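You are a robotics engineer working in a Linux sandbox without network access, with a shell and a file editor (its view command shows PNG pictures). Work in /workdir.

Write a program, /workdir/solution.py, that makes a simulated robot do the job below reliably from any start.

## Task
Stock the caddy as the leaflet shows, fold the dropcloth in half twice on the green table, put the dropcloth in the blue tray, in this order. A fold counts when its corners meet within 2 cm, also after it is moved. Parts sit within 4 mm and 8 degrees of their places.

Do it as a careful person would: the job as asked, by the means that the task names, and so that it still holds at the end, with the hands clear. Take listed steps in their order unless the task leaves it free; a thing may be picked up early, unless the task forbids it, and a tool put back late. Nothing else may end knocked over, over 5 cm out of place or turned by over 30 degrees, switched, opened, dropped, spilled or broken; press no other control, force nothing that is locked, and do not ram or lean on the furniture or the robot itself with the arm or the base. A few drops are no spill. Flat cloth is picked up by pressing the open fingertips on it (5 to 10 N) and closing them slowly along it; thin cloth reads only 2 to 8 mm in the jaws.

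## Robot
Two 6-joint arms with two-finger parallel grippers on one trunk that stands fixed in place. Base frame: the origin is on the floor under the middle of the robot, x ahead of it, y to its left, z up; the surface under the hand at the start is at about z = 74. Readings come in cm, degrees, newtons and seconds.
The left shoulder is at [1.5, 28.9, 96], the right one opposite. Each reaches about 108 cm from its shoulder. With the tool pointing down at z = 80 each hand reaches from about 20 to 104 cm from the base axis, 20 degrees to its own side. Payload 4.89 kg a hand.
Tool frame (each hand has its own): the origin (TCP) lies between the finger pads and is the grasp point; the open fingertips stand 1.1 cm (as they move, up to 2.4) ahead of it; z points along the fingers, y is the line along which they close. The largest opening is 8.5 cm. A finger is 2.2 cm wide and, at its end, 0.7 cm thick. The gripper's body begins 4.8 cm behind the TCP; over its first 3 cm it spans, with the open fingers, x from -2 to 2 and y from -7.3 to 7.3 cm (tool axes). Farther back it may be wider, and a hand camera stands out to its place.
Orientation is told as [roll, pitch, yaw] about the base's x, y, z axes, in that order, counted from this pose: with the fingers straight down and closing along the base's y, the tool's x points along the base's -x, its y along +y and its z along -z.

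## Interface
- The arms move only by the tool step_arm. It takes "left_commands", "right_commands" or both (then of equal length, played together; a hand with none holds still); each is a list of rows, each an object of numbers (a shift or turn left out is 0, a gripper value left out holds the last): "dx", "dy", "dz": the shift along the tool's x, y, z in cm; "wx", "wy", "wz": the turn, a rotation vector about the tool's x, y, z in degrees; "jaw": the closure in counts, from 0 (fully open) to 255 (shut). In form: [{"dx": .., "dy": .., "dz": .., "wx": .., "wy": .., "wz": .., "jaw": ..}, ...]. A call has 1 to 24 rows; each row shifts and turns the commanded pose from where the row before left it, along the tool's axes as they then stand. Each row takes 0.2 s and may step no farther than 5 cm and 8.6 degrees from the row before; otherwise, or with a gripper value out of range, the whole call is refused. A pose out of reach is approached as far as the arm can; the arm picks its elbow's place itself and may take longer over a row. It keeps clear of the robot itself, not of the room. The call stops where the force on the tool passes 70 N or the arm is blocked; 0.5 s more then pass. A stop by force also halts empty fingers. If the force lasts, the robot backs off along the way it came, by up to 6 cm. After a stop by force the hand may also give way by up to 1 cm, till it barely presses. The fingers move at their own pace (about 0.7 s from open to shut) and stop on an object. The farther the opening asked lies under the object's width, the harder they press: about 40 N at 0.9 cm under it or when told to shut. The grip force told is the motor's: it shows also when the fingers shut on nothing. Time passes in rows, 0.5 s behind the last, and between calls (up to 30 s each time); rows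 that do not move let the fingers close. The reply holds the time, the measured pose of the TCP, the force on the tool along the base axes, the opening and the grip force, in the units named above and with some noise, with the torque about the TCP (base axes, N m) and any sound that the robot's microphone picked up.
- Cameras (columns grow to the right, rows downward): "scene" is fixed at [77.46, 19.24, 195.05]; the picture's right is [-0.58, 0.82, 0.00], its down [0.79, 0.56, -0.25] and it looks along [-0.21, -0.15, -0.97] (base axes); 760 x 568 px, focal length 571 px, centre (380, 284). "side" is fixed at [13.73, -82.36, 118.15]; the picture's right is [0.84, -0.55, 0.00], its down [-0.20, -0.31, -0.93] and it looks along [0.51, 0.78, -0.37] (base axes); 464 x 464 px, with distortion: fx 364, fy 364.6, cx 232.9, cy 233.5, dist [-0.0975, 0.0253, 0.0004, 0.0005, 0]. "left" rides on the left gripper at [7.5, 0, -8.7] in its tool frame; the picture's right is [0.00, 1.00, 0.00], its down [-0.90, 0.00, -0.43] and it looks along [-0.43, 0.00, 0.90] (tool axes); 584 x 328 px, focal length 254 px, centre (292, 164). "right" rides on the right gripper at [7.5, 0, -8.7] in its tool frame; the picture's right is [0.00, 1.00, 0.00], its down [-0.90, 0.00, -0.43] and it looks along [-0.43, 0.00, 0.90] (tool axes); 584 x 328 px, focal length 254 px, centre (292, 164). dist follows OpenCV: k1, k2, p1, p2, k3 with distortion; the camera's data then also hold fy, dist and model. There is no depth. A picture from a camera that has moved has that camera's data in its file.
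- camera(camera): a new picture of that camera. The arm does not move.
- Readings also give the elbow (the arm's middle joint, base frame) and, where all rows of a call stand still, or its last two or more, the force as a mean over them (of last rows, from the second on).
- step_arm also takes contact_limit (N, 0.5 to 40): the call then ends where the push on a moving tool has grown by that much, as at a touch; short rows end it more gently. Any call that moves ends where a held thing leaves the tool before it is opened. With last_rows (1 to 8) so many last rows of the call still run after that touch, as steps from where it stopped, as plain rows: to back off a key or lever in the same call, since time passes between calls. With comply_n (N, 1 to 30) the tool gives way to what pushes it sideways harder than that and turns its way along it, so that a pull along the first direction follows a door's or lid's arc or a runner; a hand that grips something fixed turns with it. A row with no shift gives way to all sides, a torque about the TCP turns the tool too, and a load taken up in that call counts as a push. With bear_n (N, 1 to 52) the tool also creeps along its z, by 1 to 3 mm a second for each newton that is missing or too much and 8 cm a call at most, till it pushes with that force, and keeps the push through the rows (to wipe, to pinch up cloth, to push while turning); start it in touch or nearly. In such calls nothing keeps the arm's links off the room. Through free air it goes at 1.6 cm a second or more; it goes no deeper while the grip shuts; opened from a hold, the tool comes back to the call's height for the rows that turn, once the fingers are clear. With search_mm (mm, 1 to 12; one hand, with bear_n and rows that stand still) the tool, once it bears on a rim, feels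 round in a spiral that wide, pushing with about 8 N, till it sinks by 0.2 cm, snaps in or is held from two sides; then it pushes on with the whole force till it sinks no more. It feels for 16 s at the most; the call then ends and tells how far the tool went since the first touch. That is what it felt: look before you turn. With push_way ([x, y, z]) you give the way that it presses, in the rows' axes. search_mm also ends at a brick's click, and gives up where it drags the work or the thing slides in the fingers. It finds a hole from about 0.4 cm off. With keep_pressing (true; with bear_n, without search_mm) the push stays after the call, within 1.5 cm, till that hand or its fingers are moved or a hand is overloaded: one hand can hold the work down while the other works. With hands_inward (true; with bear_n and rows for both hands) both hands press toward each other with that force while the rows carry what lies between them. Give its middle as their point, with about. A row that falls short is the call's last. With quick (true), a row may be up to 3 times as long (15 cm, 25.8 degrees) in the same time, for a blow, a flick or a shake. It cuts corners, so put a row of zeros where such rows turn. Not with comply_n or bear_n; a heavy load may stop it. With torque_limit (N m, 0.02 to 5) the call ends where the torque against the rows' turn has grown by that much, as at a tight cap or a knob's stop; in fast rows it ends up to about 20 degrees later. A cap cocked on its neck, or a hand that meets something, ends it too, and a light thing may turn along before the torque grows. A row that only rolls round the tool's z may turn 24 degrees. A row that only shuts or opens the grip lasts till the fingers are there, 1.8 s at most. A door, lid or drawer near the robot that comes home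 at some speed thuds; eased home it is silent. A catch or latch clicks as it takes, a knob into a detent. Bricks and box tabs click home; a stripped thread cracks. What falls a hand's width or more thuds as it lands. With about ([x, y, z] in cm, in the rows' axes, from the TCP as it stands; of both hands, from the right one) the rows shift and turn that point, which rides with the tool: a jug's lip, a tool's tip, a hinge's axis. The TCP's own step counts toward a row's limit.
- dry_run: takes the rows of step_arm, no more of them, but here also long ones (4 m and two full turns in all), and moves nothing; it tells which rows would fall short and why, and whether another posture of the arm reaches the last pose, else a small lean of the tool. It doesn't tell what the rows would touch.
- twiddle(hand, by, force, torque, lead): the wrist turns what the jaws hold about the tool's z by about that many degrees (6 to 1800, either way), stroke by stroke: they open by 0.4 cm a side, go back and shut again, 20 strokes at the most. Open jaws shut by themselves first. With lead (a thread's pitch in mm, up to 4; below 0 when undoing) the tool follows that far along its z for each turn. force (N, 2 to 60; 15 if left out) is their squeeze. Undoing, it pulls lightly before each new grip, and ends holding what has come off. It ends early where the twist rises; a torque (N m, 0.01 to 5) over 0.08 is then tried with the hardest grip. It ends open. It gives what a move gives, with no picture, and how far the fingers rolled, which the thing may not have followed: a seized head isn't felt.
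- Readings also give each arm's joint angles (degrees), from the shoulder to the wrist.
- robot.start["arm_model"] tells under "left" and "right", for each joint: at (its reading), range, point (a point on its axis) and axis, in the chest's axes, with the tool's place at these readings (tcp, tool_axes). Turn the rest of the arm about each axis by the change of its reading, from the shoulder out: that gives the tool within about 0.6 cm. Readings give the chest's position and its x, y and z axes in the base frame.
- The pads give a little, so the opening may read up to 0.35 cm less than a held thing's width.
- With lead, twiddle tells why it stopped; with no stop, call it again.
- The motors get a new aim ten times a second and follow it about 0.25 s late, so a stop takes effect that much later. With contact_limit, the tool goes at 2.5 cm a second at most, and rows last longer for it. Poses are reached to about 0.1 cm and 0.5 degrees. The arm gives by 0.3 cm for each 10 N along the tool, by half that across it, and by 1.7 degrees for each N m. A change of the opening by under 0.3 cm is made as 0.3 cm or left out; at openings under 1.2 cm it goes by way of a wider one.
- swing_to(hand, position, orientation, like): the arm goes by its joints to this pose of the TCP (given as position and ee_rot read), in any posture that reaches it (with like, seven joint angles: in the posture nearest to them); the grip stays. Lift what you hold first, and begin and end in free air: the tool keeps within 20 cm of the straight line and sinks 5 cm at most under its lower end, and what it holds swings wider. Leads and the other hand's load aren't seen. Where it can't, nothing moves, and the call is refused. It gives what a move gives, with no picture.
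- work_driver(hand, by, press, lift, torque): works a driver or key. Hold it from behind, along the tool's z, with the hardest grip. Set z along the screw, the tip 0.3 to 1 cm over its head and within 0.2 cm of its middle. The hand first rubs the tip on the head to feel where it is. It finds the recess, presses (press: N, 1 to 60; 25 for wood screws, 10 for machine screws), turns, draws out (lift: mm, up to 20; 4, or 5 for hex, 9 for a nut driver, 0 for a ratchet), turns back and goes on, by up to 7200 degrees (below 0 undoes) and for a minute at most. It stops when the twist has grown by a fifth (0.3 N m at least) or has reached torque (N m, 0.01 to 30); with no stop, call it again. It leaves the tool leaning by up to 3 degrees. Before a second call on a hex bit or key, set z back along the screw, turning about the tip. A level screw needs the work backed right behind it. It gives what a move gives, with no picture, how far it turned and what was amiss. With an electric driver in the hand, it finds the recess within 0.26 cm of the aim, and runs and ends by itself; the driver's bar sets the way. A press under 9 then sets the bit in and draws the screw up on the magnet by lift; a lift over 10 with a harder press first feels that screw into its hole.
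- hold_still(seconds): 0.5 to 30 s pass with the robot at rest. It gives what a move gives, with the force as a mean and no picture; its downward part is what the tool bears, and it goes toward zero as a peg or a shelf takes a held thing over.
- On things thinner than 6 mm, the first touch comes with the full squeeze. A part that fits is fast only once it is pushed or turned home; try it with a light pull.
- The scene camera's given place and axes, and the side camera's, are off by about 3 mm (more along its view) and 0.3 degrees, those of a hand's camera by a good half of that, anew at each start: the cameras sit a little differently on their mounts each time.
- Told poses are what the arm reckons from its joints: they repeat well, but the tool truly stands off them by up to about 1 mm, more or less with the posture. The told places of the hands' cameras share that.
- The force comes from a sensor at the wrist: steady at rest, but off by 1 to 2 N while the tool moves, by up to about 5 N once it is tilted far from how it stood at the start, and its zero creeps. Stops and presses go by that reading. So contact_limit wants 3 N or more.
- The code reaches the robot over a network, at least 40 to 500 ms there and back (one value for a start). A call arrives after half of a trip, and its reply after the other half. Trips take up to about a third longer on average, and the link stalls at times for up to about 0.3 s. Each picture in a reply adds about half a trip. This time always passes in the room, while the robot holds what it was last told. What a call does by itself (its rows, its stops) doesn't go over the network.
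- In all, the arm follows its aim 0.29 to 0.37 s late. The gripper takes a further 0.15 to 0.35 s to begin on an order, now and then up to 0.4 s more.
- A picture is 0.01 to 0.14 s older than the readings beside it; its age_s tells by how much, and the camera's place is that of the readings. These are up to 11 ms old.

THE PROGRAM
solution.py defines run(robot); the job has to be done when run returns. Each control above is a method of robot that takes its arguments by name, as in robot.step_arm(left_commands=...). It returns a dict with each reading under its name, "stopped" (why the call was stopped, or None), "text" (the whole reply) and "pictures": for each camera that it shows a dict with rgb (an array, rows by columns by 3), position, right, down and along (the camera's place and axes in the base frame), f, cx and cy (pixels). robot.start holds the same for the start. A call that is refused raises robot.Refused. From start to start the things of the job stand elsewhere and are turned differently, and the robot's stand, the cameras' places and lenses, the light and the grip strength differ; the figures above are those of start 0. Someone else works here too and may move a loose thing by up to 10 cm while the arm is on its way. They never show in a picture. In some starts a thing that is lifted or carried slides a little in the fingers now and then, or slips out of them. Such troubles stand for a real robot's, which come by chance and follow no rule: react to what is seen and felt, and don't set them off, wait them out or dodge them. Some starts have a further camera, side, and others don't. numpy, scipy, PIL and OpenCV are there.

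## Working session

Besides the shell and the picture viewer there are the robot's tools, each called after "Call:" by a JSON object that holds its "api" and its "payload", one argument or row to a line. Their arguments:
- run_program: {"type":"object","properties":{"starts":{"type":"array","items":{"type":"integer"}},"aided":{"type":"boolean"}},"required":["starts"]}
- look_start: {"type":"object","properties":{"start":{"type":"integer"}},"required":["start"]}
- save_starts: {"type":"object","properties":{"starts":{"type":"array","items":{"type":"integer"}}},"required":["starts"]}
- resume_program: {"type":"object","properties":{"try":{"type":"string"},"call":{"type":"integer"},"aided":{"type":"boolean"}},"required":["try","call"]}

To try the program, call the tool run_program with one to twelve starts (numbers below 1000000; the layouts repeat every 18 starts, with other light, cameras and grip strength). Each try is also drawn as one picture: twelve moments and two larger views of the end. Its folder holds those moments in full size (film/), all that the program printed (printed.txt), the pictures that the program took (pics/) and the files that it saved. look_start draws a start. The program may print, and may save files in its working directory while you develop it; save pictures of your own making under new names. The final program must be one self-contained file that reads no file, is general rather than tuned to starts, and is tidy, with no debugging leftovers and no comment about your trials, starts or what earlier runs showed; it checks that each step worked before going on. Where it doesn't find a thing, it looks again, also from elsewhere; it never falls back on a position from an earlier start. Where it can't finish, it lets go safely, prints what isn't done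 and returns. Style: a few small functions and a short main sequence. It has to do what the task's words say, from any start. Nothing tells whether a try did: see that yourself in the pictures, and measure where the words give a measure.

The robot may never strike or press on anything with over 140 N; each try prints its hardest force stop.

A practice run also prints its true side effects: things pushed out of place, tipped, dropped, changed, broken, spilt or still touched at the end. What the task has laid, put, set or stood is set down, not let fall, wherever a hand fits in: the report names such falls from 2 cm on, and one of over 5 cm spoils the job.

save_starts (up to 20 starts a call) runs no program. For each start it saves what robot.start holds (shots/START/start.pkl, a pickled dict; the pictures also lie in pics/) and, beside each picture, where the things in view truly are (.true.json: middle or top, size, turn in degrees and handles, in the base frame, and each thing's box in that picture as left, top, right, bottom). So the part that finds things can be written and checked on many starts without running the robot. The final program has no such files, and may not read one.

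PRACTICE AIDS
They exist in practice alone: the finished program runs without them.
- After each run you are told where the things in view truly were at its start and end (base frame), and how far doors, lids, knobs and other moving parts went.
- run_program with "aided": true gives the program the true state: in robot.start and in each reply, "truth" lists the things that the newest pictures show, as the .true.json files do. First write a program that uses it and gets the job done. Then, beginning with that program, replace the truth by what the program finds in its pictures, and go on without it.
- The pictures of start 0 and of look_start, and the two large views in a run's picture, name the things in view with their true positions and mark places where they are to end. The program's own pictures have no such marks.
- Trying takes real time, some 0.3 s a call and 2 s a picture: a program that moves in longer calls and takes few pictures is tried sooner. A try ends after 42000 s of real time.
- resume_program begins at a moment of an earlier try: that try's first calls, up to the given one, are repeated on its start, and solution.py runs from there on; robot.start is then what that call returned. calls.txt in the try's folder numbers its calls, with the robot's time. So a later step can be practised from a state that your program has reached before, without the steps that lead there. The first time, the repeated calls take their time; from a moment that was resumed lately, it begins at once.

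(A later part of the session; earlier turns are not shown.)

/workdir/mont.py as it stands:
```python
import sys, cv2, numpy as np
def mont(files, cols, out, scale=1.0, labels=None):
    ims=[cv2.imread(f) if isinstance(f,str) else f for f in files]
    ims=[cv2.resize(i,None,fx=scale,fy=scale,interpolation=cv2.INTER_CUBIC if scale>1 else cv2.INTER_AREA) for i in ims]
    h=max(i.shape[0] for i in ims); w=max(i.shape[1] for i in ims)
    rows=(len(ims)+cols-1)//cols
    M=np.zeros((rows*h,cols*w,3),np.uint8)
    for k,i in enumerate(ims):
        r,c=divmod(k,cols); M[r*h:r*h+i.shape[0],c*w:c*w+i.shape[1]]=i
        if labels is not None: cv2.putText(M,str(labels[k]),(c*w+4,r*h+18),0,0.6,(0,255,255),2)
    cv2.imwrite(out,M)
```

View /workdir/v/sc0.png

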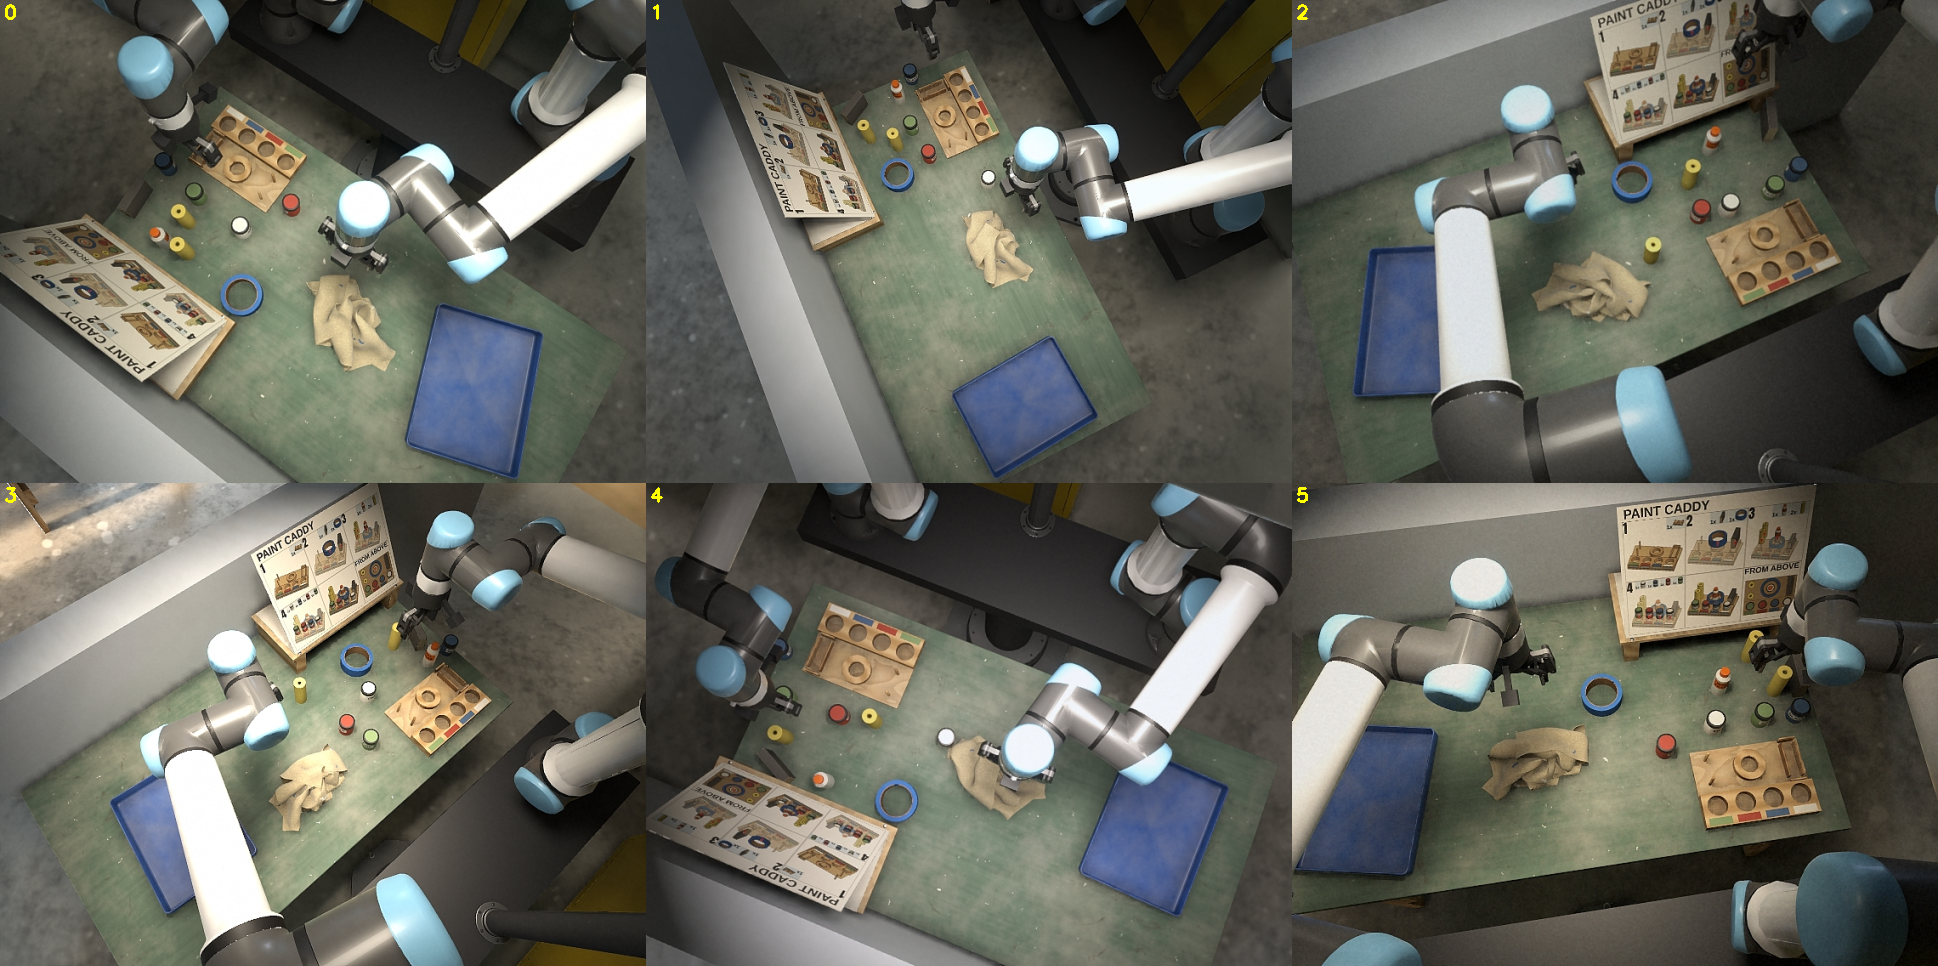

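View /workdir/v/sc1.png

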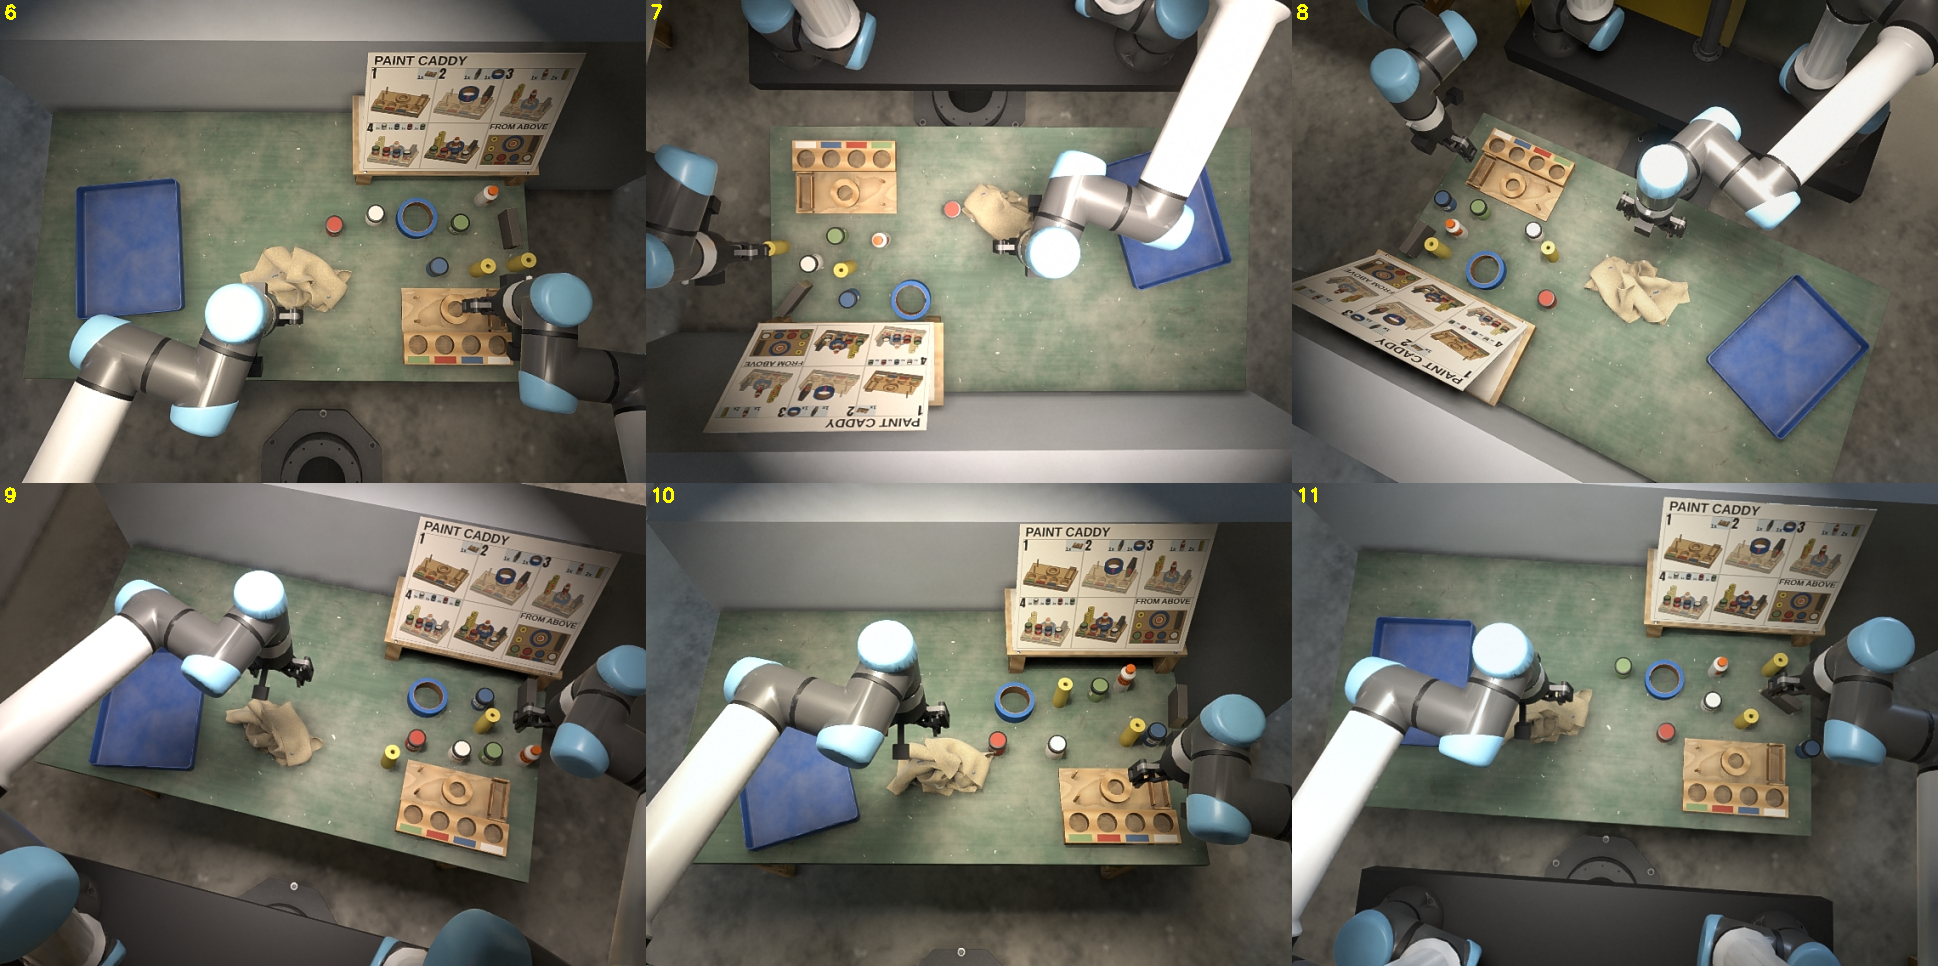

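View /workdir/v/sc2.png

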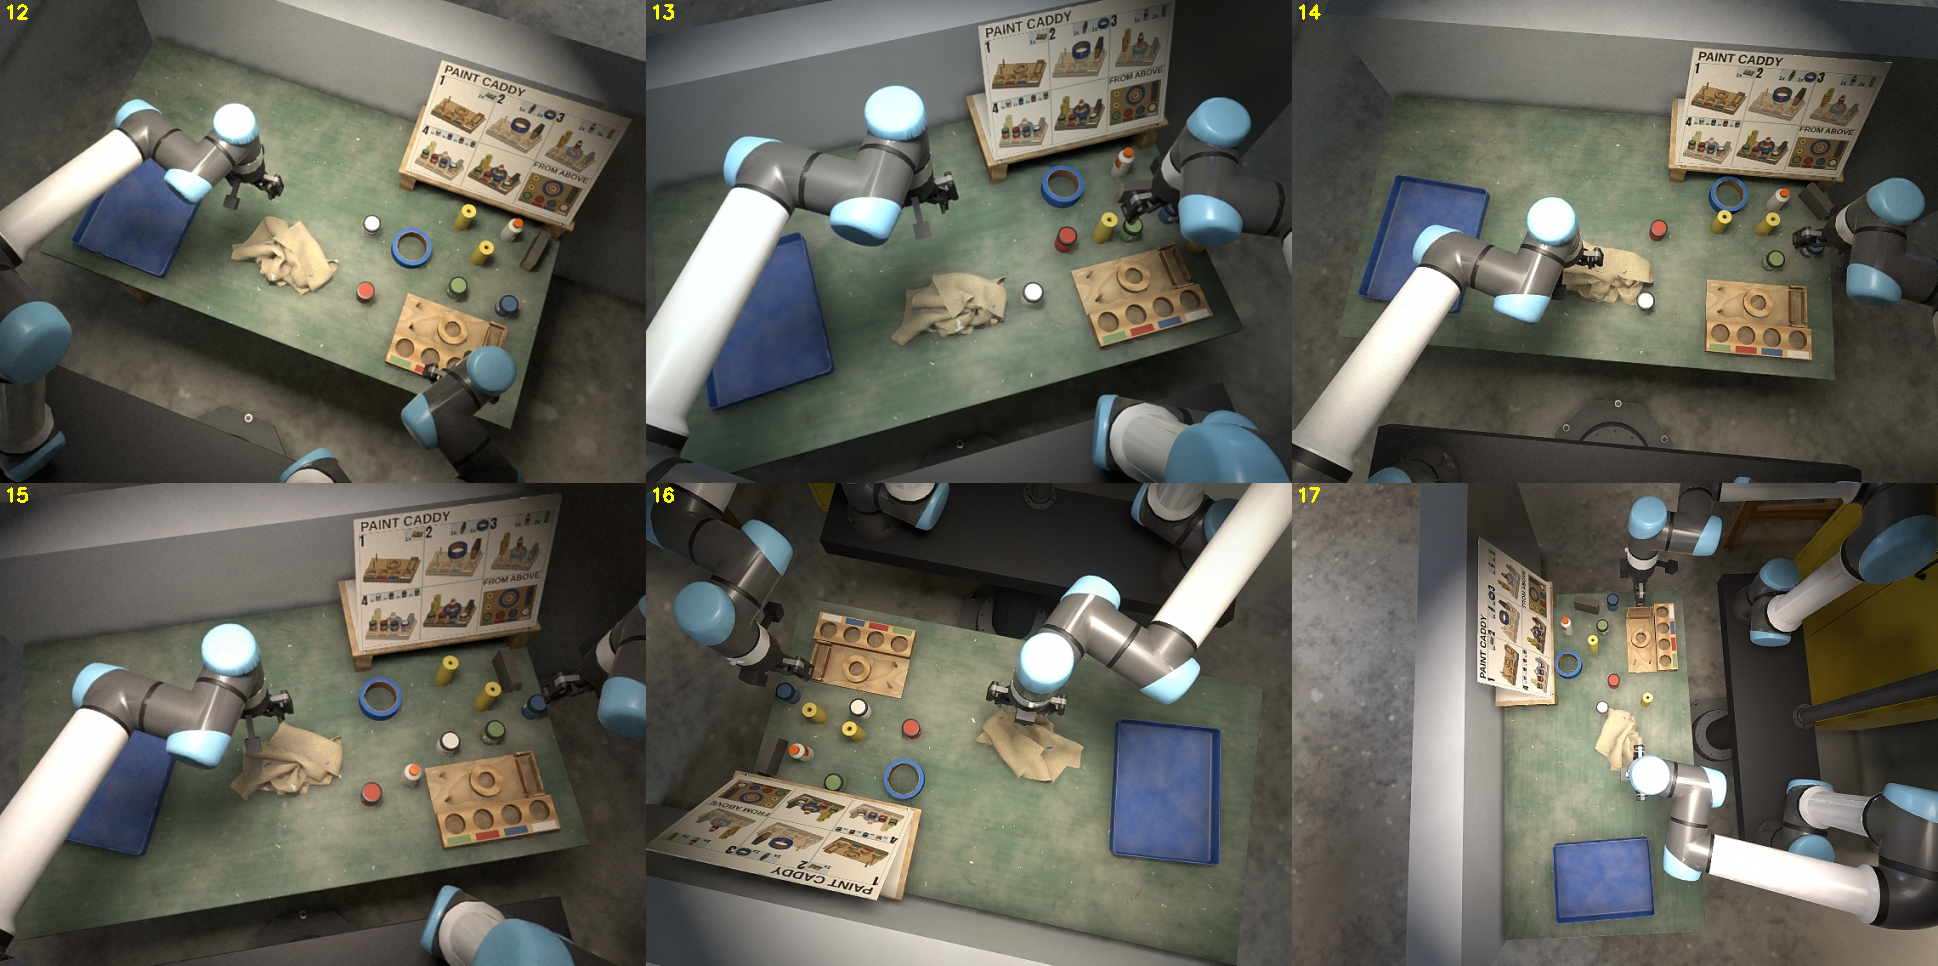

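```bash
cd /workdir; python3 -c "
import json,pickle,numpy as np
for i in range(18):
    T={}
    for c in ['scene','right','left','side']:
        for t in json.load(open(f'shots/{i}/pics/000_{c}.true.json'))['things']:
            T[(t['name'],tuple(t.get('centre',t.get('top'))))]=t
    s=pickle.load(open(f'shots/{i}/start.pkl','rb'))
    p=s['pictures']['scene']
    print('==',i,'L',s['left_position'],'R',s['right_position'],'cam',p['position'],round(p['f']),p['rgb'].shape,'dist' in p, 'chest',s['chest position'], s['pictures']['right']['f'], s['pictures']['right']['rgb'].shape, 'dist' in s['pictures']['right'])
    print('  ',' | '.join(f\"{n.split()[0] if n.split()[0] not in ('mini','paint') else n.split()[1]} {c[0]},{c[1]},{c[2]}\"+(f\" y{t['yaw']:.0f}\" if n in ('paint caddy','green table','blue tray','sanding block','leaflet') else '') for (n,c),t in T.items()))
"
```

```text
== 0 L [54.94, 11.1, 99.55] R [56.89, -25.88, 105.44] cam [ 77.46  19.24 195.05] 571 (568, 760, 3) False chest [-0.0, 0.01, 96.01] 254.0 (328, 584, 3) False
   sage 59.9,-31.9,76.9 | brick 48.3,-10.2,76.9 | slate 57.9,-43.5,76.9 | trim 60.3,-16.9,76.9 | roller 73.2,-24.8,79.0 | roller 66.7,-29.7,79.0 | painter 73.8,-6.6,75.8 | wall 74.0,-31.1,79.0 | sanding 69.6,-43.8,77.3 y-82 | dropcloth 63.3,17.6,76.4 | green 65.5,15.0,74.0 y-90 | blue 59.7,51.0,74.4 y-72 | caddy 44.0,-28.0,77.0 y-90 | leaflet 90.2,-25.0,97.3 y-90
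== 1 L [53.9, 15.47, 99.32] R [59.23, -28.48, 106.67] cam [ 78.3   37.17 197.97] 477 (568, 760, 3) False chest [-0.01, -0.0, 96.01] 254.0 (328, 584, 3) False
   sage 69.3,-24.1,76.9 | brick 68.1,-12.9,76.9 | slate 62.1,-40.6,76.9 | trim 54.9,2.7,76.9 | roller 75.9,-20.7,79.0 | roller 82.8,-26.9,79.0 | painter 79.8,-11.1,75.8 | wall 68.6,-35.6,79.0 | sanding 83.3,-37.2,77.3 y-59 | dropcloth 62.2,21.6,76.6 | green 75.5,20.0,74.0 y-90 | blue 74.7,66.7,74.4 y-86 | caddy 54.0,-23.0,77.0 y-90 | leaflet 100.2,-20.0,97.3 y-90
== 2 L [58.0, 21.68, 99.64] R [66.9, -29.11, 104.64] cam [ 12.78  26.94 193.73] 609 (568, 760, 3) False chest [0.02, -0.01, 96.0] 254.0 (328, 584, 3) False
   sage 47.9,-30.3,76.9 | brick 49.2,-11.1,76.9 | slate 50.1,-38.1,76.9 | trim 47.9,-18.2,76.9 | roller 58.2,-12.5,79.0 | roller 44.1,4.2,79.0 | painter 63.4,0.7,75.8 | wall 64.7,-21.7,79.0 | sanding 65.2,-38.6,77.3 y66 | dropcloth 41.0,19.3,76.4 | green 55.5,20.0,74.0 y-90 | blue 51.0,58.6,74.4 y-110 | leaflet 79.5,-19.5,97.3 y-90
== 3 L [58.5, 14.97, 100.84] R [52.44, -30.33, 103.32] cam [ 19.74  28.5  186.23] 490 (568, 760, 3) False chest [0.0, 0.01, 96.0] 254.0 (328, 584, 3) False
   sage 43.9,-10.1,76.9 | brick 51.7,-8.0,76.9 | slate 51.2,-50.6,76.9 | trim 55.5,-19.9,76.9 | roller 67.9,-4.2,79.0 | roller 63.5,-38.8,79.0 | painter 66.4,-25.4,75.8 | wall 51.9,-42.7,79.0 | sanding 61.1,-45.8,77.3 y67 | dropcloth 45.1,10.8,76.8 | green 60.5,10.0,74.0 y-90 | blue 57.8,43.5,74.4 y-95 | caddy 39.0,-33.0,77.0 y-90 | leaflet 85.2,-30.0,97.3 y-90 | blue 57.8,43.5,76.0 y-95
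== 4 L [53.69, 16.02, 108.82] R [59.62, -34.3, 104.14] cam [ 65.85  11.56 233.9 ] 760 (568, 760, 3) False chest [0.01, 0.0, 95.99] 254.0 (328, 584, 3) False
   sage 55.9,-41.2,76.9 | brick 55.1,-27.1,76.9 | slate 45.4,-47.2,76.9 | trim 50.7,-0.5,77.0 | roller 53.3,-18.8,79.0 | roller 65.1,-37.7,79.0 | painter 69.2,-6.0,75.8 | wall 71.3,-24.0,79.0 | sanding 72.5,-36.1,77.3 y-26 | dropcloth 54.5,12.5,76.6 | green 60.5,15.0,74.0 y-90 | blue 52.3,53.8,74.4 y-92 | leaflet 85.6,-24.9,97.3 y-90 | caddy 39.0,-28.0,77.0 y-90
== 5 L [55.21, 9.44, 108.31] R [54.03, -40.68, 103.93] cam [  9.34  -1.4  194.19] 630 (568, 760, 3) False chest [0.01, -0.01, 96.01] 254.0 (328, 584, 3) False
   sage 54.3,-43.7,76.9 | brick 49.9,-19.4,76.9 | slate 54.1,-52.4,76.9 | trim 54.1,-32.0,76.9 | roller 61.5,-49.2,79.0 | roller 71.8,-45.0,79.0 | painter 65.8,-6.6,75.8 | wall 63.8,-35.5,79.0 | sanding 63.4,-54.8,77.3 y-92 | dropcloth 51.5,9.8,76.6 | green 60.5,5.0,74.0 y-90 | blue 48.2,49.1,74.4 y-101 | leaflet 85.2,-35.0,97.3 y-90 | caddy 39.0,-38.0,77.0 y-90
== 6 L [55.1, 10.34, 106.42] R [57.43, -34.34, 99.24] cam [ 53.34  -0.83 195.76] 568 (568, 760, 3) False chest [-0.0, -0.0, 95.99] 254.0 (328, 584, 3) False
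   sage 79.0,-34.2,76.9 | brick 78.4,-3.1,76.9 | slate 68.2,-28.5,76.9 | trim 81.2,-13.3,76.9 | roller 69.1,-48.4,79.0 | roller 67.7,-38.9,79.0 | painter 80.8,-24.0,75.8 | wall 86.0,-41.2,79.0 | sanding 77.9,-47.1,77.3 y-83 | dropcloth 64.2,5.4,76.4 | green 75.5,10.0,74.0 y-90 | blue 72.7,48.2,74.4 y-84 | caddy 54.0,-33.0,77.0 y-90 | leaflet 100.2,-30.0,97.3 y-90
== 7 L [55.07, 10.39, 102.29] R [55.7, -45.35, 108.92] cam [ 50.41  -2.93 200.72] 568 (568, 760, 3) False chest [-0.0, 0.02, 96.01] 254.0 (328, 584, 3) False
   sage 53.9,-34.7,76.9 | brick 47.2,-5.5,76.9 | slate 69.9,-31.8,76.9 | trim 60.9,-41.4,76.9 | roller 62.0,-32.3,79.0 | roller 56.8,-49.6,79.0 | painter 70.4,-16.1,75.8 | wall 54.9,-23.3,79.0 | sanding 69.8,-45.7,77.3 y-129 | dropcloth 48.6,9.1,76.5 | green 60.5,10.0,74.0 y-90 | blue 48.4,49.5,74.4 y-73 | leaflet 84.4,-30.7,97.3 y-90 | caddy 39.0,-33.0,77.0 y-90
== 8 L [55.44, 8.0, 102.73] R [58.54, -39.17, 102.74] cam [ 85.54  13.93 197.52] 545 (568, 760, 3) False chest [0.02, 0.01, 96.0] 254.0 (328, 584, 3) False
   sage 63.4,-37.1,76.9 | brick 77.5,-9.2,76.9 | slate 65.4,-47.1,76.9 | trim 62.7,-20.6,76.9 | roller 66.2,-13.8,79.0 | roller 78.0,-40.9,79.0 | painter 77.5,-27.7,75.8 | wall 71.2,-39.6,79.0 | sanding 78.0,-48.0,77.3 y-96 | dropcloth 64.4,9.6,76.4 | green 70.5,10.0,74.0 y-90 | blue 63.5,52.2,74.4 y-113 | caddy 49.0,-33.0,77.0 y-90 | leaflet 95.2,-30.0,97.3 y-90
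== 9 L [60.42, 7.14, 103.31] R [62.02, -47.11, 101.04] cam [ 22.5  -11.39 191.06] 554 (568, 760, 3) False chest [-0.0, 0.01, 95.99] 254.0 (328, 584, 3) False
   sage 63.9,-44.5,76.9 | brick 62.7,-25.7,76.9 | slate 77.9,-40.7,76.9 | trim 62.5,-36.9,76.9 | roller 56.3,-20.1,79.0 | roller 71.1,-41.9,79.0 | painter 75.5,-26.8,75.8 | wall 64.9,-53.0,79.0 | sanding 80.3,-51.8,77.3 y-87 | dropcloth 57.1,9.8,76.6 | green 70.5,5.0,74.0 y-90 | blue 56.4,42.6,74.4 y-79 | caddy 49.0,-38.0,77.0 y-90 | leaflet 95.2,-35.0,97.3 y-90
== 10 L [60.03, 7.53, 105.56] R [51.96, -39.47, 100.17] cam [ 23.61  -3.85 190.19] 584 (568, 760, 3) False chest [-0.02, -0.01, 96.0] 254.0 (328, 584, 3) False
   sage 83.5,-36.1,76.9 | brick 68.6,-10.1,76.9 | slate 71.2,-48.7,76.9 | trim 67.7,-24.3,76.9 | roller 81.5,-26.4,79.0 | roller 70.7,-42.5,79.0 | painter 80.5,-14.7,75.8 | wall 86.0,-42.9,79.0 | sanding 78.7,-55.6,77.3 y-99 | dropcloth 62.7,3.1,76.7 | green 75.5,5.0,74.0 y-90 | blue 62.4,39.1,74.4 y-73 | caddy 54.0,-38.0,77.0 y-90 | blue 62.4,39.1,76.0 y-73
== 11 L [54.48, 13.16, 105.89] R [58.36, -37.32, 106.42] cam [ 34.9   -3.14 193.8 ] 547 (568, 760, 3) False chest [-0.0, -0.01, 96.0] 254.0 (328, 584, 3) False
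   sage 70.1,-3.0,76.9 | brick 53.9,-14.8,76.9 | slate 52.1,-50.8,76.9 | trim 62.6,-26.1,76.9 | roller 58.3,-34.5,79.0 | roller 72.8,-41.5,79.0 | painter 68.0,-13.8,75.8 | wall 71.4,-27.3,79.0 | sanding 64.8,-43.9,77.3 y-35 | dropcloth 56.8,16.4,76.3 | green 65.5,10.0,74.0 y-90 | blue 63.3,49.6,74.4 y-89 | leaflet 90.2,-30.0,97.3 y-90 | caddy 44.0,-33.0,77.0 y-90
== 12 L [66.47, 5.77, 100.8] R [41.3, -48.71, 99.33] cam [ 20.5  -27.83 225.3 ] 722 (568, 760, 3) False chest [-0.02, 0.0, 96.02] 254.0 (328, 584, 3) False
   sage 68.1,-45.7,76.9 | brick 58.9,-24.9,76.9 | slate 67.9,-58.6,76.9 | trim 75.9,-20.6,76.9 | roller 78.1,-48.9,79.0 | roller 85.8,-42.2,79.0 | painter 74.4,-32.0,75.8 | wall 87.1,-54.5,79.0 | sanding 84.2,-61.5,77.3 y-102 | dropcloth 60.7,-3.6,76.3 | green 75.5,-5.0,74.0 y-90 | blue 61.5,36.6,74.4 y-90 | caddy 54.0,-48.0,77.0 y-90 | blue 61.5,36.6,76.0 y-90
== 13 L [55.93, -3.36, 106.8] R [47.52, -46.29, 100.87] cam [ 14.3   -1.66 189.61] 621 (568, 760, 3) False chest [-0.01, -0.01, 96.01] 254.0 (328, 584, 3) False
   sage 53.7,-51.2,76.9 | brick 55.1,-35.7,76.9 | slate 55.7,-62.3,76.9 | trim 44.4,-24.2,76.9 | roller 54.8,-44.6,79.0 | roller 46.3,-65.0,79.0 | painter 69.2,-39.9,75.8 | wall 70.1,-55.3,79.0 | sanding 62.5,-56.7,77.3 y-10 | dropcloth 46.6,-7.5,76.5 | green 60.5,-5.0,74.0 y-90 | blue 55.4,34.7,74.4 y-87 | caddy 39.0,-48.0,77.0 y-90 | leaflet 85.2,-45.0,97.3 y-90
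== 14 L [54.39, 13.7, 99.44] R [62.04, -39.33, 99.59] cam [ 32.91   2.63 197.09] 558 (568, 760, 3) False chest [-0.01, -0.0, 96.01] 254.0 (328, 584, 3) False
   sage 64.0,-36.5,76.9 | brick 69.7,-6.3,76.9 | slate 68.5,-46.7,76.9 | trim 50.6,-4.1,77.0 | roller 72.7,-22.3,79.0 | roller 73.0,-34.4,79.0 | painter 81.6,-24.8,75.8 | wall 80.6,-37.6,79.0 | sanding 81.3,-48.2,77.3 y130 | dropcloth 56.6,7.1,76.5 | green 70.5,10.0,74.0 y-90 | blue 61.6,54.1,74.4 y-95 | caddy 49.0,-33.0,77.0 y-90 | leaflet 95.2,-30.0,97.3 y-90
== 15 L [56.06, 0.44, 101.47] R [48.95, -55.66, 108.97] cam [ 20.39  -6.61 195.26] 628 (568, 760, 3) False chest [-0.01, 0.0, 96.02] 254.0 (328, 584, 3) False
   sage 53.5,-52.0,76.9 | brick 43.7,-21.4,76.9 | slate 58.2,-63.5,76.9 | trim 52.5,-41.1,76.9 | roller 61.7,-52.2,79.0 | roller 69.6,-44.3,79.0 | painter 66.5,-28.0,75.8 | wall 46.2,-30.7,79.0 | sanding 68.4,-59.4,77.3 y93 | dropcloth 53.8,-5.1,76.3 | green 60.5,-5.0,74.0 y-90 | blue 58.5,35.7,74.4 y-111 | caddy 39.0,-48.0,77.0 y-90 | leaflet 85.2,-45.0,97.3 y-90 | blue 58.5,35.7,76.0 y-111
== 16 L [55.87, 4.63, 104.38] R [58.95, -42.72, 106.26] cam [ 77.95  -1.14 195.29] 556 (568, 760, 3) False chest [0.0, -0.02, 95.99] 254.0 (328, 584, 3) False
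   sage 77.9,-35.4,76.9 | brick 60.9,-20.0,76.9 | slate 58.2,-53.2,76.9 | trim 58.5,-34.0,76.9 | roller 64.7,-33.6,79.0 | roller 62.2,-44.2,79.0 | painter 73.5,-19.2,75.8 | wall 72.3,-45.4,79.0 | sanding 74.5,-52.6,77.3 y-96 | dropcloth 57.4,9.1,76.3 | green 65.5,5.0,74.0 y-90 | blue 63.0,45.2,74.4 y-84 | leaflet 90.2,-35.0,97.3 y-90 | caddy 44.0,-38.0,77.0 y-90
== 17 L [53.51, 16.74, 103.36] R [51.34, -35.91, 106.65] cam [ 60.24  14.58 196.9 ] 391 (568, 760, 3) False chest [-0.0, -0.01, 96.0] 254.0 (328, 584, 3) False
   sage 62.3,-37.1,76.9 | brick 59.0,-16.2,76.9 | slate 58.0,-47.0,76.9 | trim 63.5,-6.4,76.9 | roller 47.5,-8.3,79.0 | roller 65.8,-29.8,79.0 | painter 75.7,-23.6,75.8 | wall 75.5,-37.7,79.0 | sanding 68.0,-46.2,77.3 y-106 | dropcloth 56.8,5.4,76.2 | green 65.5,10.0,74.0 y-90 | blue 65.5,53.4,74.4 y-88 | caddy 44.0,-33.0,77.0 y-90 | leaflet 90.2,-30.0,97.3 y-90
```

```bash
cd /workdir; python3 -c "
import json
for i in range(18):
    for t in json.load(open(f'shots/{i}/pics/000_scene.true.json'))['things']:
        if t['name']=='dropcloth': print(i,t['own_corners'],t['top_z'],t['lies_open'])
        if t['name'] in('blue tray','green table','paint caddy') and i<3: print(t)
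"
```

```text
0 [[59.6, 22.4, 74.1], [62.1, 4.3, 76.0], [65.2, 19.8, 81.4], [68.7, 32.1, 74.1]] 82.6 0.18
{'name': 'green table', 'top': [65.5, 15.0, 74.0], 'size': [124.0, 68.0], 'yaw': -90.0}
{'name': 'blue tray', 'top': [59.7, 51.0, 74.4], 'size': [24.3, 32.3], 'yaw': -72.0}
{'name': 'paint caddy', 'centre': [44.0, -28.0, 77.0], 'size': [26.0, 18.4, 6.0], 'yaw': -90.0, 'tilt': 0, 'foot_top_z': [74.0, 80.0], 'box': [221, 123, 361, 251]}
1 [[56.7, 23.7, 74.1], [67.2, 9.8, 77.1], [59.6, 19.9, 81.2], [57.9, 36.1, 74.1]] 82.8 0.17
{'name': 'green table', 'top': [75.5, 20.0, 74.0], 'size': [124.0, 68.0], 'yaw': -90.0}
{'name': 'blue tray', 'top': [74.7, 66.7, 74.4], 'size': [24.3, 32.3], 'yaw': -86.0}
{'name': 'paint caddy', 'centre': [54.0, -23.0, 77.0], 'size': [26.0, 18.4, 6.0], 'yaw': -90.0, 'tilt': 0, 'foot_top_z': [74.0, 80.0], 'box': [316, 77, 416, 187]}
2 [[37.4, 23.8, 74.1], [37.7, 7.0, 76.5], [43.6, 22.1, 81.9], [46.9, 33.7, 74.1]] 82.8 0.17
{'name': 'green table', 'top': [55.5, 20.0, 74.0], 'size': [124.0, 68.0], 'yaw': -90.0}
{'name': 'blue tray', 'top': [51.0, 58.6, 74.4], 'size': [24.3, 32.3], 'yaw': -110.0}
3 [[39.8, 13.1, 74.1], [50.9, -0.1, 77.1], [41.6, 10.2, 80.8], [40.6, 24.3, 74.1]] 83.9 0.15
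4 [[50.1, 16.3, 74.1], [51.8, 0.8, 74.0], [51.4, 13.9, 81.2], [55.1, 27.4, 74.1]] 82.8 0.15
5 [[45.7, 11.3, 74.1], [58.4, -1.3, 76.8], [50.4, 14.7, 81.8], [47.2, 24.0, 74.1]] 82.7 0.17
6 [[59.7, 8.9, 74.1], [66.9, -7.5, 76.5], [63.9, 8.5, 82.3], [66.5, 20.8, 74.1]] 82.4 0.17
7 [[45.1, 13.0, 74.1], [47.5, -2.9, 77.7], [48.5, 14.0, 80.9], [53.7, 24.7, 74.1]] 82.3 0.16
8 [[58.7, 11.7, 74.1], [70.2, -2.4, 76.2], [65.0, 10.1, 82.3], [61.6, 25.0, 74.1]] 83.7 0.18
9 [[53.9, 14.6, 74.1], [57.0, -3.5, 75.8], [60.6, 13.6, 81.4], [60.2, 24.1, 74.1]] 82.0 0.16
10 [[57.6, 5.8, 74.1], [66.3, -9.1, 77.0], [58.5, 1.2, 80.3], [58.3, 16.8, 74.1]] 83.5 0.15
11 [[50.5, 17.3, 74.1], [64.1, 4.7, 75.8], [55.6, 21.1, 80.0], [51.7, 30.9, 74.1]] 82.6 0.19
12 [[55.5, -0.4, 74.1], [64.1, -16.4, 75.8], [62.9, 1.3, 80.8], [59.6, 11.7, 74.1]] 82.1 0.19
13 [[41.6, -5.0, 74.1], [50.2, -20.0, 76.9], [43.0, -5.8, 80.5], [43.9, 8.2, 74.1]] 83.4 0.16
14 [[51.0, 8.2, 74.1], [57.1, -4.2, 74.1], [58.3, 15.6, 80.3], [53.5, 22.3, 74.1]] 81.5 0.18
15 [[47.9, -2.6, 74.1], [58.5, -17.2, 76.6], [57.8, 0.0, 80.8], [51.4, 10.1, 74.1]] 81.4 0.18
16 [[52.7, 13.0, 74.1], [60.1, -3.6, 75.5], [59.4, 13.4, 79.8], [61.6, 23.8, 74.1]] 81.9 0.18
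17 [[51.3, 7.4, 74.1], [59.5, -6.2, 75.8], [61.0, 9.8, 81.5], [53.0, 20.1, 74.1]] 81.5 0.17
```

```bash
cd /workdir; cat > base.py <<'E'
import numpy as np, cv2
from scipy.spatial.transform import Rotation as Rot
R0=np.diag([-1.,1.,-1.])
def tool_axes(rpy): return Rot.from_euler('xyz',rpy,degrees=True).as_matrix()@R0
def rows_between(p,R,p1,R1,n):
    rv=Rot.from_matrix(R.T@R1).as_rotvec()
    rows=[];Rc=R.copy()
    for i in range(n):
        d=Rc.T@((p1-p)/n); w=np.degrees(rv/n)
        rows.append(dict(dx=d[0],dy=d[1],dz=d[2],wx=w[0],wy=w[1],wz=w[2]))
        Rc=Rc@Rot.from_rotvec(rv/n).as_matrix()
    return [{k:float(v) for k,v in r.items()} for r in rows]
class Bot:
    def __init__(s,robot): s.r=robot; s.last=robot.start
    def pose(s,h): return np.array(s.last[h+'_position'],float),tool_axes(s.last[h+'_ee_rot'])
    def move(s,h,p1,rpy=None,step=4.5,jaw=None,**kw):
        p,R=s.pose(h); p1=np.array(p1,float); R1=R if rpy is None else tool_axes(rpy)
        ang=np.degrees(Rot.from_matrix(R.T@R1).magnitude())
        n=max(1,int(np.ceil(max(np.linalg.norm(p1-p)/step,ang/8))))
        rows=rows_between(p,R,p1,R1,n)
        if jaw is not None: rows[0]['jaw']=jaw
        for i in range(0,n,24):
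            s.last=s.r.step_arm(**{h+'_commands':rows[i:i+24]},**kw)
            if s.last['stopped']: print('stopped',s.last['stopped']); break
        print(h,p1,rpy,'->',s.last[h+'_position'],s.last[h+'_ee_rot'],s.last['time_s'],s.last[h+'_ft_force'],list(s.last['pictures']))
        return s.last
    def cam(s,c):
        s.last=s.r.camera(camera=c); return s.last['pictures'][c]
E
cat base.py > solution.py; cat >> solution.py <<'E'
def run(robot):
    b=Bot(robot)
    b.move('right',[62,-25,105],[0,-45,0]); print(b.last['text'])
    b.cam('right'); print(b.last['text'])
    b.move('right',[72,-25,108],[0,-40,0]); b.cam('right')
    b.move('right',[76,-15,108],[0,-35,0]); b.cam('right')
    b.move('right',[76,-35,108],[0,-35,0]); b.cam('right')
    b.move('right',[76,-35,100],[0,-30,0]); b.cam('right')
    b.move('right',[76,-18,100],[0,-30,0]); b.cam('right')
    b.move('right',[60,-28,105],[0,0,0])
    b.move('right',[42,-28,95],[0,0,0]); b.cam('right')
    b.move('right',[46,-28,90],[0,15,0]); b.cam('right')
    b.move('right',[42,-28,88],[0,0,0]); b.cam('right')
    b.move('right',[62,-28,100],[0,15,0]); b.cam('right')
    b.move('left',[60,17,90],[0,15,0]); b.cam('left')
    b.cam('scene')
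E
```

```text
(no output)
```

Call:
{"api": "run_program", "payload": {
  "starts": [0],
  "aided": true
}}

```text
start 0: the program crashed; ended at 3 s after 2 calls; force stops 0; side effects: none; picture: runs/002_start0/film.png
truly, at the start (base frame, cm): sage sample pot middle [59.9, -31.9, 76.9], turned -70.0 degrees; brick sample pot middle [48.3, -10.2, 76.9], turned 37.0 degrees; slate sample pot middle [57.9, -43.5, 76.9], turned -97.0 degrees; trim sample pot middle [60.3, -16.9, 76.9], turned -137.0 degrees; mini roller sleeve middle [73.2, -24.8, 79.0], turned -162.0 degrees; mini roller sleeve middle [66.7, -29.7, 79.0], turned 116.0 degrees; painter tape roll middle [73.8, -6.6, 75.8], turned 66.0 degrees; wall filler bottle middle [74.0, -31.1, 79.0], turned -97.0 degrees; sanding block middle [69.6, -43.8, 77.3], turned -82.0 degrees; dropcloth middle [63.3, 17.6, 76.4], its own corners [[59.6, 22.4, 74.1], [62.1, 4.3, 76.0], [65.2, 19.8, 81.4], [68.7, 32.1, 74.1]], 18% lying open; green table top [65.5, 15.0, 74.0], turned -90.0 degrees; blue tray top [59.7, 51.0, 74.4], turned -72.0 degrees; paint caddy middle [44.0, -28.0, 77.0], turned -90.0 degrees; leaflet middle [90.2, -25.0, 97.3], turned -90.0 degrees
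truly, at the end (base frame, cm): sage sample pot middle [59.9, -31.9, 76.9], turned -70.0 degrees; brick sample pot middle [48.3, -10.2, 76.9], turned 37.0 degrees; slate sample pot middle [57.9, -43.5, 76.9], turned -97.0 degrees; trim sample pot middle [60.3, -16.9, 76.9], turned -137.0 degrees; mini roller sleeve middle [73.2, -24.8, 79.0], turned -162.0 degrees; mini roller sleeve middle [66.7, -29.7, 79.0], turned 116.0 degrees; painter tape roll middle [73.8, -6.6, 75.8], turned 66.0 degrees; wall filler bottle middle [74.0, -31.1, 79.0], turned -97.0 degrees; sanding block middle [69.6, -43.8, 77.3], turned -82.0 degrees; dropcloth middle [63.3, 17.6, 76.4], its own corners [[59.6, 22.4, 74.1], [62.1, 4.3, 76.0], [65.2, 19.8, 81.4], [68.7, 32.1, 74.1]], 18% lying open; blue tray top [59.7, 51.0, 74.4], turned -72.0 degrees; leaflet middle [90.2, -25.0, 97.3], turned -90.0 degrees; paint caddy middle [44.0, -28.0, 77.0], turned -90.0 degrees
right [ 62. -25. 105.] [0, -45, 0] -> [61.95, -25.02, 105.02] [0.1, -44.8, -0.2] 2.1 [0.0, -0.3, -1.0] []
time_s: 2.1
left_position: [54.94, 11.1, 99.55]
left_ee_rot: [0.0, -0.1, 0.0]
left_ft_force: [0.0, -0.1, 0.1]
left_moment: [-0.02, 0.01, -0.02]
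left_grip_width: 8.52
left_grip_force: 0.2
left_joint angles: [18.9, 13.0, 0.0, 97.4, 110.5, 90.0, 18.9]
left_elbow: [14.78, 38.21, 137.4]
right_position: [61.95, -25.02, 105.02]
right_ee_rot: [0.1, -44.8, -0.2]
right_ft_force: [0.0, -0.3, -1.0]
right_moment: [-0.02, -0.1, 0.06]
right_grip_width: 8.52
right_grip_force: 0.0
right_joint angles: [5.2, 2.3, 0.0, 124.2, 171.2, 93.7, 3.8]
right_elbow: [7.6, -41.09, 138.49]
right joints allow a turn about the tool's z of: [170.0, -170.0]
chest position: [-0.0, 0.01, 96.01]
chest axes: [[1.0, 0.0, 0.0], [0.0, 1.0, 0.0], [0.0, 0.0, 1.0]]
taken
Traceback (most recent call last):
  File "solution.py", line 33, in run
    b.move('right',[72,-25,108],[0,-40,0]); b.cam('right')
    ~~~~~~^^^^^^^^^^^^^^^^^^^^^^^^^^^^^^^^
  File "solution.py", line 17, in move
    p,R=s.pose(h); p1=np.array(p1,float); R1=R if rpy is None else tool_axes(rpy)
        ~~~~~~^^^
  File "solution.py", line 15, in pose
    def pose(s,h): return np.array(s.last[h+'_position'],float),tool_axes(s.last[h+'_ee_rot'])
                                   ~~~~~~^^^^^^^^^^^^^^^
KeyError: 'right_position'
```

```bash
cd /workdir; sed -i "s/        s.last=s.r.camera(camera=c); return s.last\['pictures'\]\[c\]/        r=s.r.camera(camera=c); s.cr=r; return r['pictures'][c]/" base.py solution.py; sed -i "s/b.cam('right'); print(b.last\['text'\])/b.cam('right'); print(list(b.cr), list(b.last))/" solution.py; ls -R runs/002_start0
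```

```text
runs/002_start0:
calls.txt
film
film.png
pics
printed.txt
solution.py

runs/002_start0/film:
00_0s.png
01_0s.png
02_0s.png
03_0s.png
04_0s.png
05_0s.png
06_3s.png
07_3s.png
08_3s.png
09_3s.png
10_3s.png
11_3s.png

runs/002_start0/pics:
000_left.json
000_left.png
000_right.json
000_right.png
000_scene.json
000_scene.png
000_side.json
000_side.png
002_right.json
002_right.png
```

Call:
{"api": "run_program", "payload": {
  "starts": [0],
  "aided": true
}}

```text
start 0: the program ran to its end; ended at 27 s after 24 calls; force stops 0; side effects: none; picture: runs/003_start0/film.png
truly, at the start (base frame, cm): sage sample pot middle [59.9, -31.9, 76.9], turned -70.0 degrees; brick sample pot middle [48.3, -10.2, 76.9], turned 37.0 degrees; slate sample pot middle [57.9, -43.5, 76.9], turned -97.0 degrees; trim sample pot middle [60.3, -16.9, 76.9], turned -137.0 degrees; mini roller sleeve middle [73.2, -24.8, 79.0], turned -162.0 degrees; mini roller sleeve middle [66.7, -29.7, 79.0], turned 116.0 degrees; painter tape roll middle [73.8, -6.6, 75.8], turned 66.0 degrees; wall filler bottle middle [74.0, -31.1, 79.0], turned -97.0 degrees; sanding block middle [69.6, -43.8, 77.3], turned -82.0 degrees; dropcloth middle [63.3, 17.6, 76.4], its own corners [[59.6, 22.4, 74.1], [62.1, 4.3, 76.0], [65.2, 19.8, 81.4], [68.7, 32.1, 74.1]], 18% lying open; green table top [65.5, 15.0, 74.0], turned -90.0 degrees; blue tray top [59.7, 51.0, 74.4], turned -72.0 degrees; paint caddy middle [44.0, -28.0, 77.0], turned -90.0 degrees; leaflet middle [90.2, -25.0, 97.3], turned -90.0 degrees
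truly, at the end (base frame, cm): sage sample pot middle [59.9, -31.9, 76.9], turned -70.0 degrees; brick sample pot middle [48.3, -10.2, 76.9], turned 37.0 degrees; slate sample pot middle [57.9, -43.5, 76.9], turned -97.0 degrees; trim sample pot middle [60.3, -16.9, 76.9], turned -137.0 degrees; mini roller sleeve middle [73.2, -24.8, 79.0], turned -162.0 degrees; mini roller sleeve middle [66.7, -29.7, 79.0], turned 116.0 degrees; painter tape roll middle [73.8, -6.6, 75.8], turned 66.0 degrees; wall filler bottle middle [74.0, -31.1, 79.0], turned -97.0 degrees; sanding block middle [69.6, -43.8, 77.3], turned -82.0 degrees; dropcloth middle [63.3, 17.6, 76.4], its own corners [[59.6, 22.4, 74.1], [62.1, 4.3, 76.0], [65.2, 19.8, 81.4], [68.7, 32.1, 74.1]], 18% lying open; blue tray top [59.7, 51.0, 74.4], turned -72.0 degrees; leaflet middle [90.2, -25.0, 97.3], turned -90.0 degrees; paint caddy middle [44.0, -28.0, 77.0], turned -90.0 degrees; blue tray middle [59.7, 51.0, 76.0], turned -72.0 degrees
right [ 62. -25. 105.] [0, -45, 0] -> [61.97, -24.97, 105.05] [-0.1, -44.9, 0.0] 2.1 [-0.1, -0.3, -0.7] []
time_s: 2.1
left_position: [54.94, 11.1, 99.56]
left_ee_rot: [0.0, -0.1, 0.0]
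left_ft_force: [0.1, 0.1, -0.1]
left_moment: [-0.01, 0.02, 0.0]
left_grip_width: 8.52
left_grip_force: 0.2
left_joint angles: [18.9, 13.0, 0.0, 97.4, 110.5, 90.0, 18.9]
left_elbow: [14.78, 38.21, 137.4]
right_position: [61.97, -24.97, 105.05]
right_ee_rot: [-0.1, -44.9, 0.0]
right_ft_force: [-0.1, -0.3, -0.7]
right_moment: [-0.02, -0.09, 0.07]
right_grip_width: 8.52
right_grip_force: 0.0
right_joint angles: [5.4, 2.3, 0.0, 124.2, 171.3, 93.9, 3.8]
right_elbow: [7.6, -41.09, 138.49]
right joints allow a turn about the tool's z of: [170.0, -170.0]
chest position: [-0.0, 0.01, 96.01]
chest axes: [[1.0, 0.0, 0.0], [0.0, 1.0, 0.0], [0.0, 0.0, 1.0]]
['stopped', 'text', 'taken', 'truth', 'pictures'] ['stopped', 'text', 'time_s', 'left_position', 'left_ee_rot', 'left_ft_force', 'left_moment', 'left_grip_width', 'left_grip_force', 'left_joint angles', 'left_elbow', 'right_position', 'right_ee_rot', 'right_ft_force', 'right_moment', 'right_grip_width', 'right_grip_force', 'right_joint angles', 'right_elbow', "right joints allow a turn about the tool's z of", 'chest position', 'chest axes', 'truth', 'pictures']
right [ 72. -25. 108.] [0, -40, 0] -> [72.06, -24.97, 107.97] [0.1, -39.7, -0.2] 4.1 [0.3, -0.4, -0.7] []
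right [ 76. -15. 108.] [0, -35, 0] -> [75.91, -15.02, 107.98] [0.0, -35.4, 0.1] 6.1 [-0.7, -0.2, -0.3] []
right [ 76. -35. 108.] [0, -35, 0] -> [76.04, -35.04, 108.06] [-0.2, -35.2, 0.4] 8.6 [-0.3, 0.2, -0.2] []
right [ 76. -35. 100.] [0, -30, 0] -> [75.95, -34.92, 99.99] [0.3, -29.8, -0.1] 10.4 [-0.5, 0.0, -0.3] []
right [ 76. -18. 100.] [0, -30, 0] -> [76.07, -18.08, 99.94] [-0.3, -29.9, 0.1] 12.6 [0.0, -0.3, -0.3] []
right [ 60. -28. 105.] [0, 0, 0] -> [59.97, -27.9, 105.05] [0.4, -0.3, -0.1] 15.0 [0.0, -0.4, -0.2] []
right [ 42. -28.  95.] [0, 0, 0] -> [41.95, -28.1, 95.06] [0.0, 0.2, -0.1] 17.1 [0.0, -0.5, 0.0] []
right [ 46. -28.  90.] [0, 15, 0] -> [45.99, -27.97, 89.9] [-0.5, 15.0, -0.1] 19.1 [-0.1, 0.2, 0.2] []
right [ 42. -28.  88.] [0, 0, 0] -> [42.09, -27.99, 88.04] [0.1, -0.2, 0.0] 20.9 [0.5, 0.1, -0.1] []
right [ 62. -28. 100.] [0, 15, 0] -> [61.92, -27.98, 99.96] [0.1, 15.2, 0.0] 23.6 [-0.1, 0.1, -0.5] []
left [60. 17. 90.] [0, 15, 0] -> [60.02, 16.99, 89.94] [0.0, 15.1, -0.2] 25.6 [-0.4, -0.2, 0.3] []
```

```bash
cd /workdir; ls runs/003_start0/pics; cat runs/003_start0/calls.txt | head -30; python3 -c "
from mont import *
import glob
f=sorted(glob.glob('runs/003_start0/pics/*_right.png'))[1:]
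mont(f[:6],2,'v/a.png',1.7,f[:6]); mont(f[6:]+sorted(glob.glob('runs/003_start0/pics/*_left.png'))[1:],2,'v/b.png',1.7)"
```

```text
000_left.json
000_left.png
000_right.json
000_right.png
000_scene.json
000_scene.png
000_side.json
000_side.png
002_right.json
002_right.png
004_right.json
004_right.png
007_right.json
007_right.png
009_right.json
009_right.png
011_right.json
011_right.png
014_right.json
014_right.png
017_right.json
017_right.png
020_right.json
020_right.png
022_right.json
022_right.png
024_right.json
024_right.png
027_left.json
027_left.png
028_scene.json
028_scene.png
1 2.1 s step_arm
2 2.4 s camera
3 4.1 s step_arm
4 4.4 s camera
5 6.1 s step_arm
6 6.4 s camera
7 8.6 s step_arm
8 8.8 s camera
9 10.4 s step_arm
10 10.7 s camera
11 12.6 s step_arm
12 12.9 s camera
13 15.0 s step_arm
14 17.1 s step_arm
15 17.4 s camera
16 19.1 s step_arm
17 19.4 s camera
18 20.9 s step_arm
19 21.3 s camera
20 23.6 s step_arm
21 23.9 s camera
22 25.6 s step_arm
23 25.9 s camera
24 26.4 s camera
```

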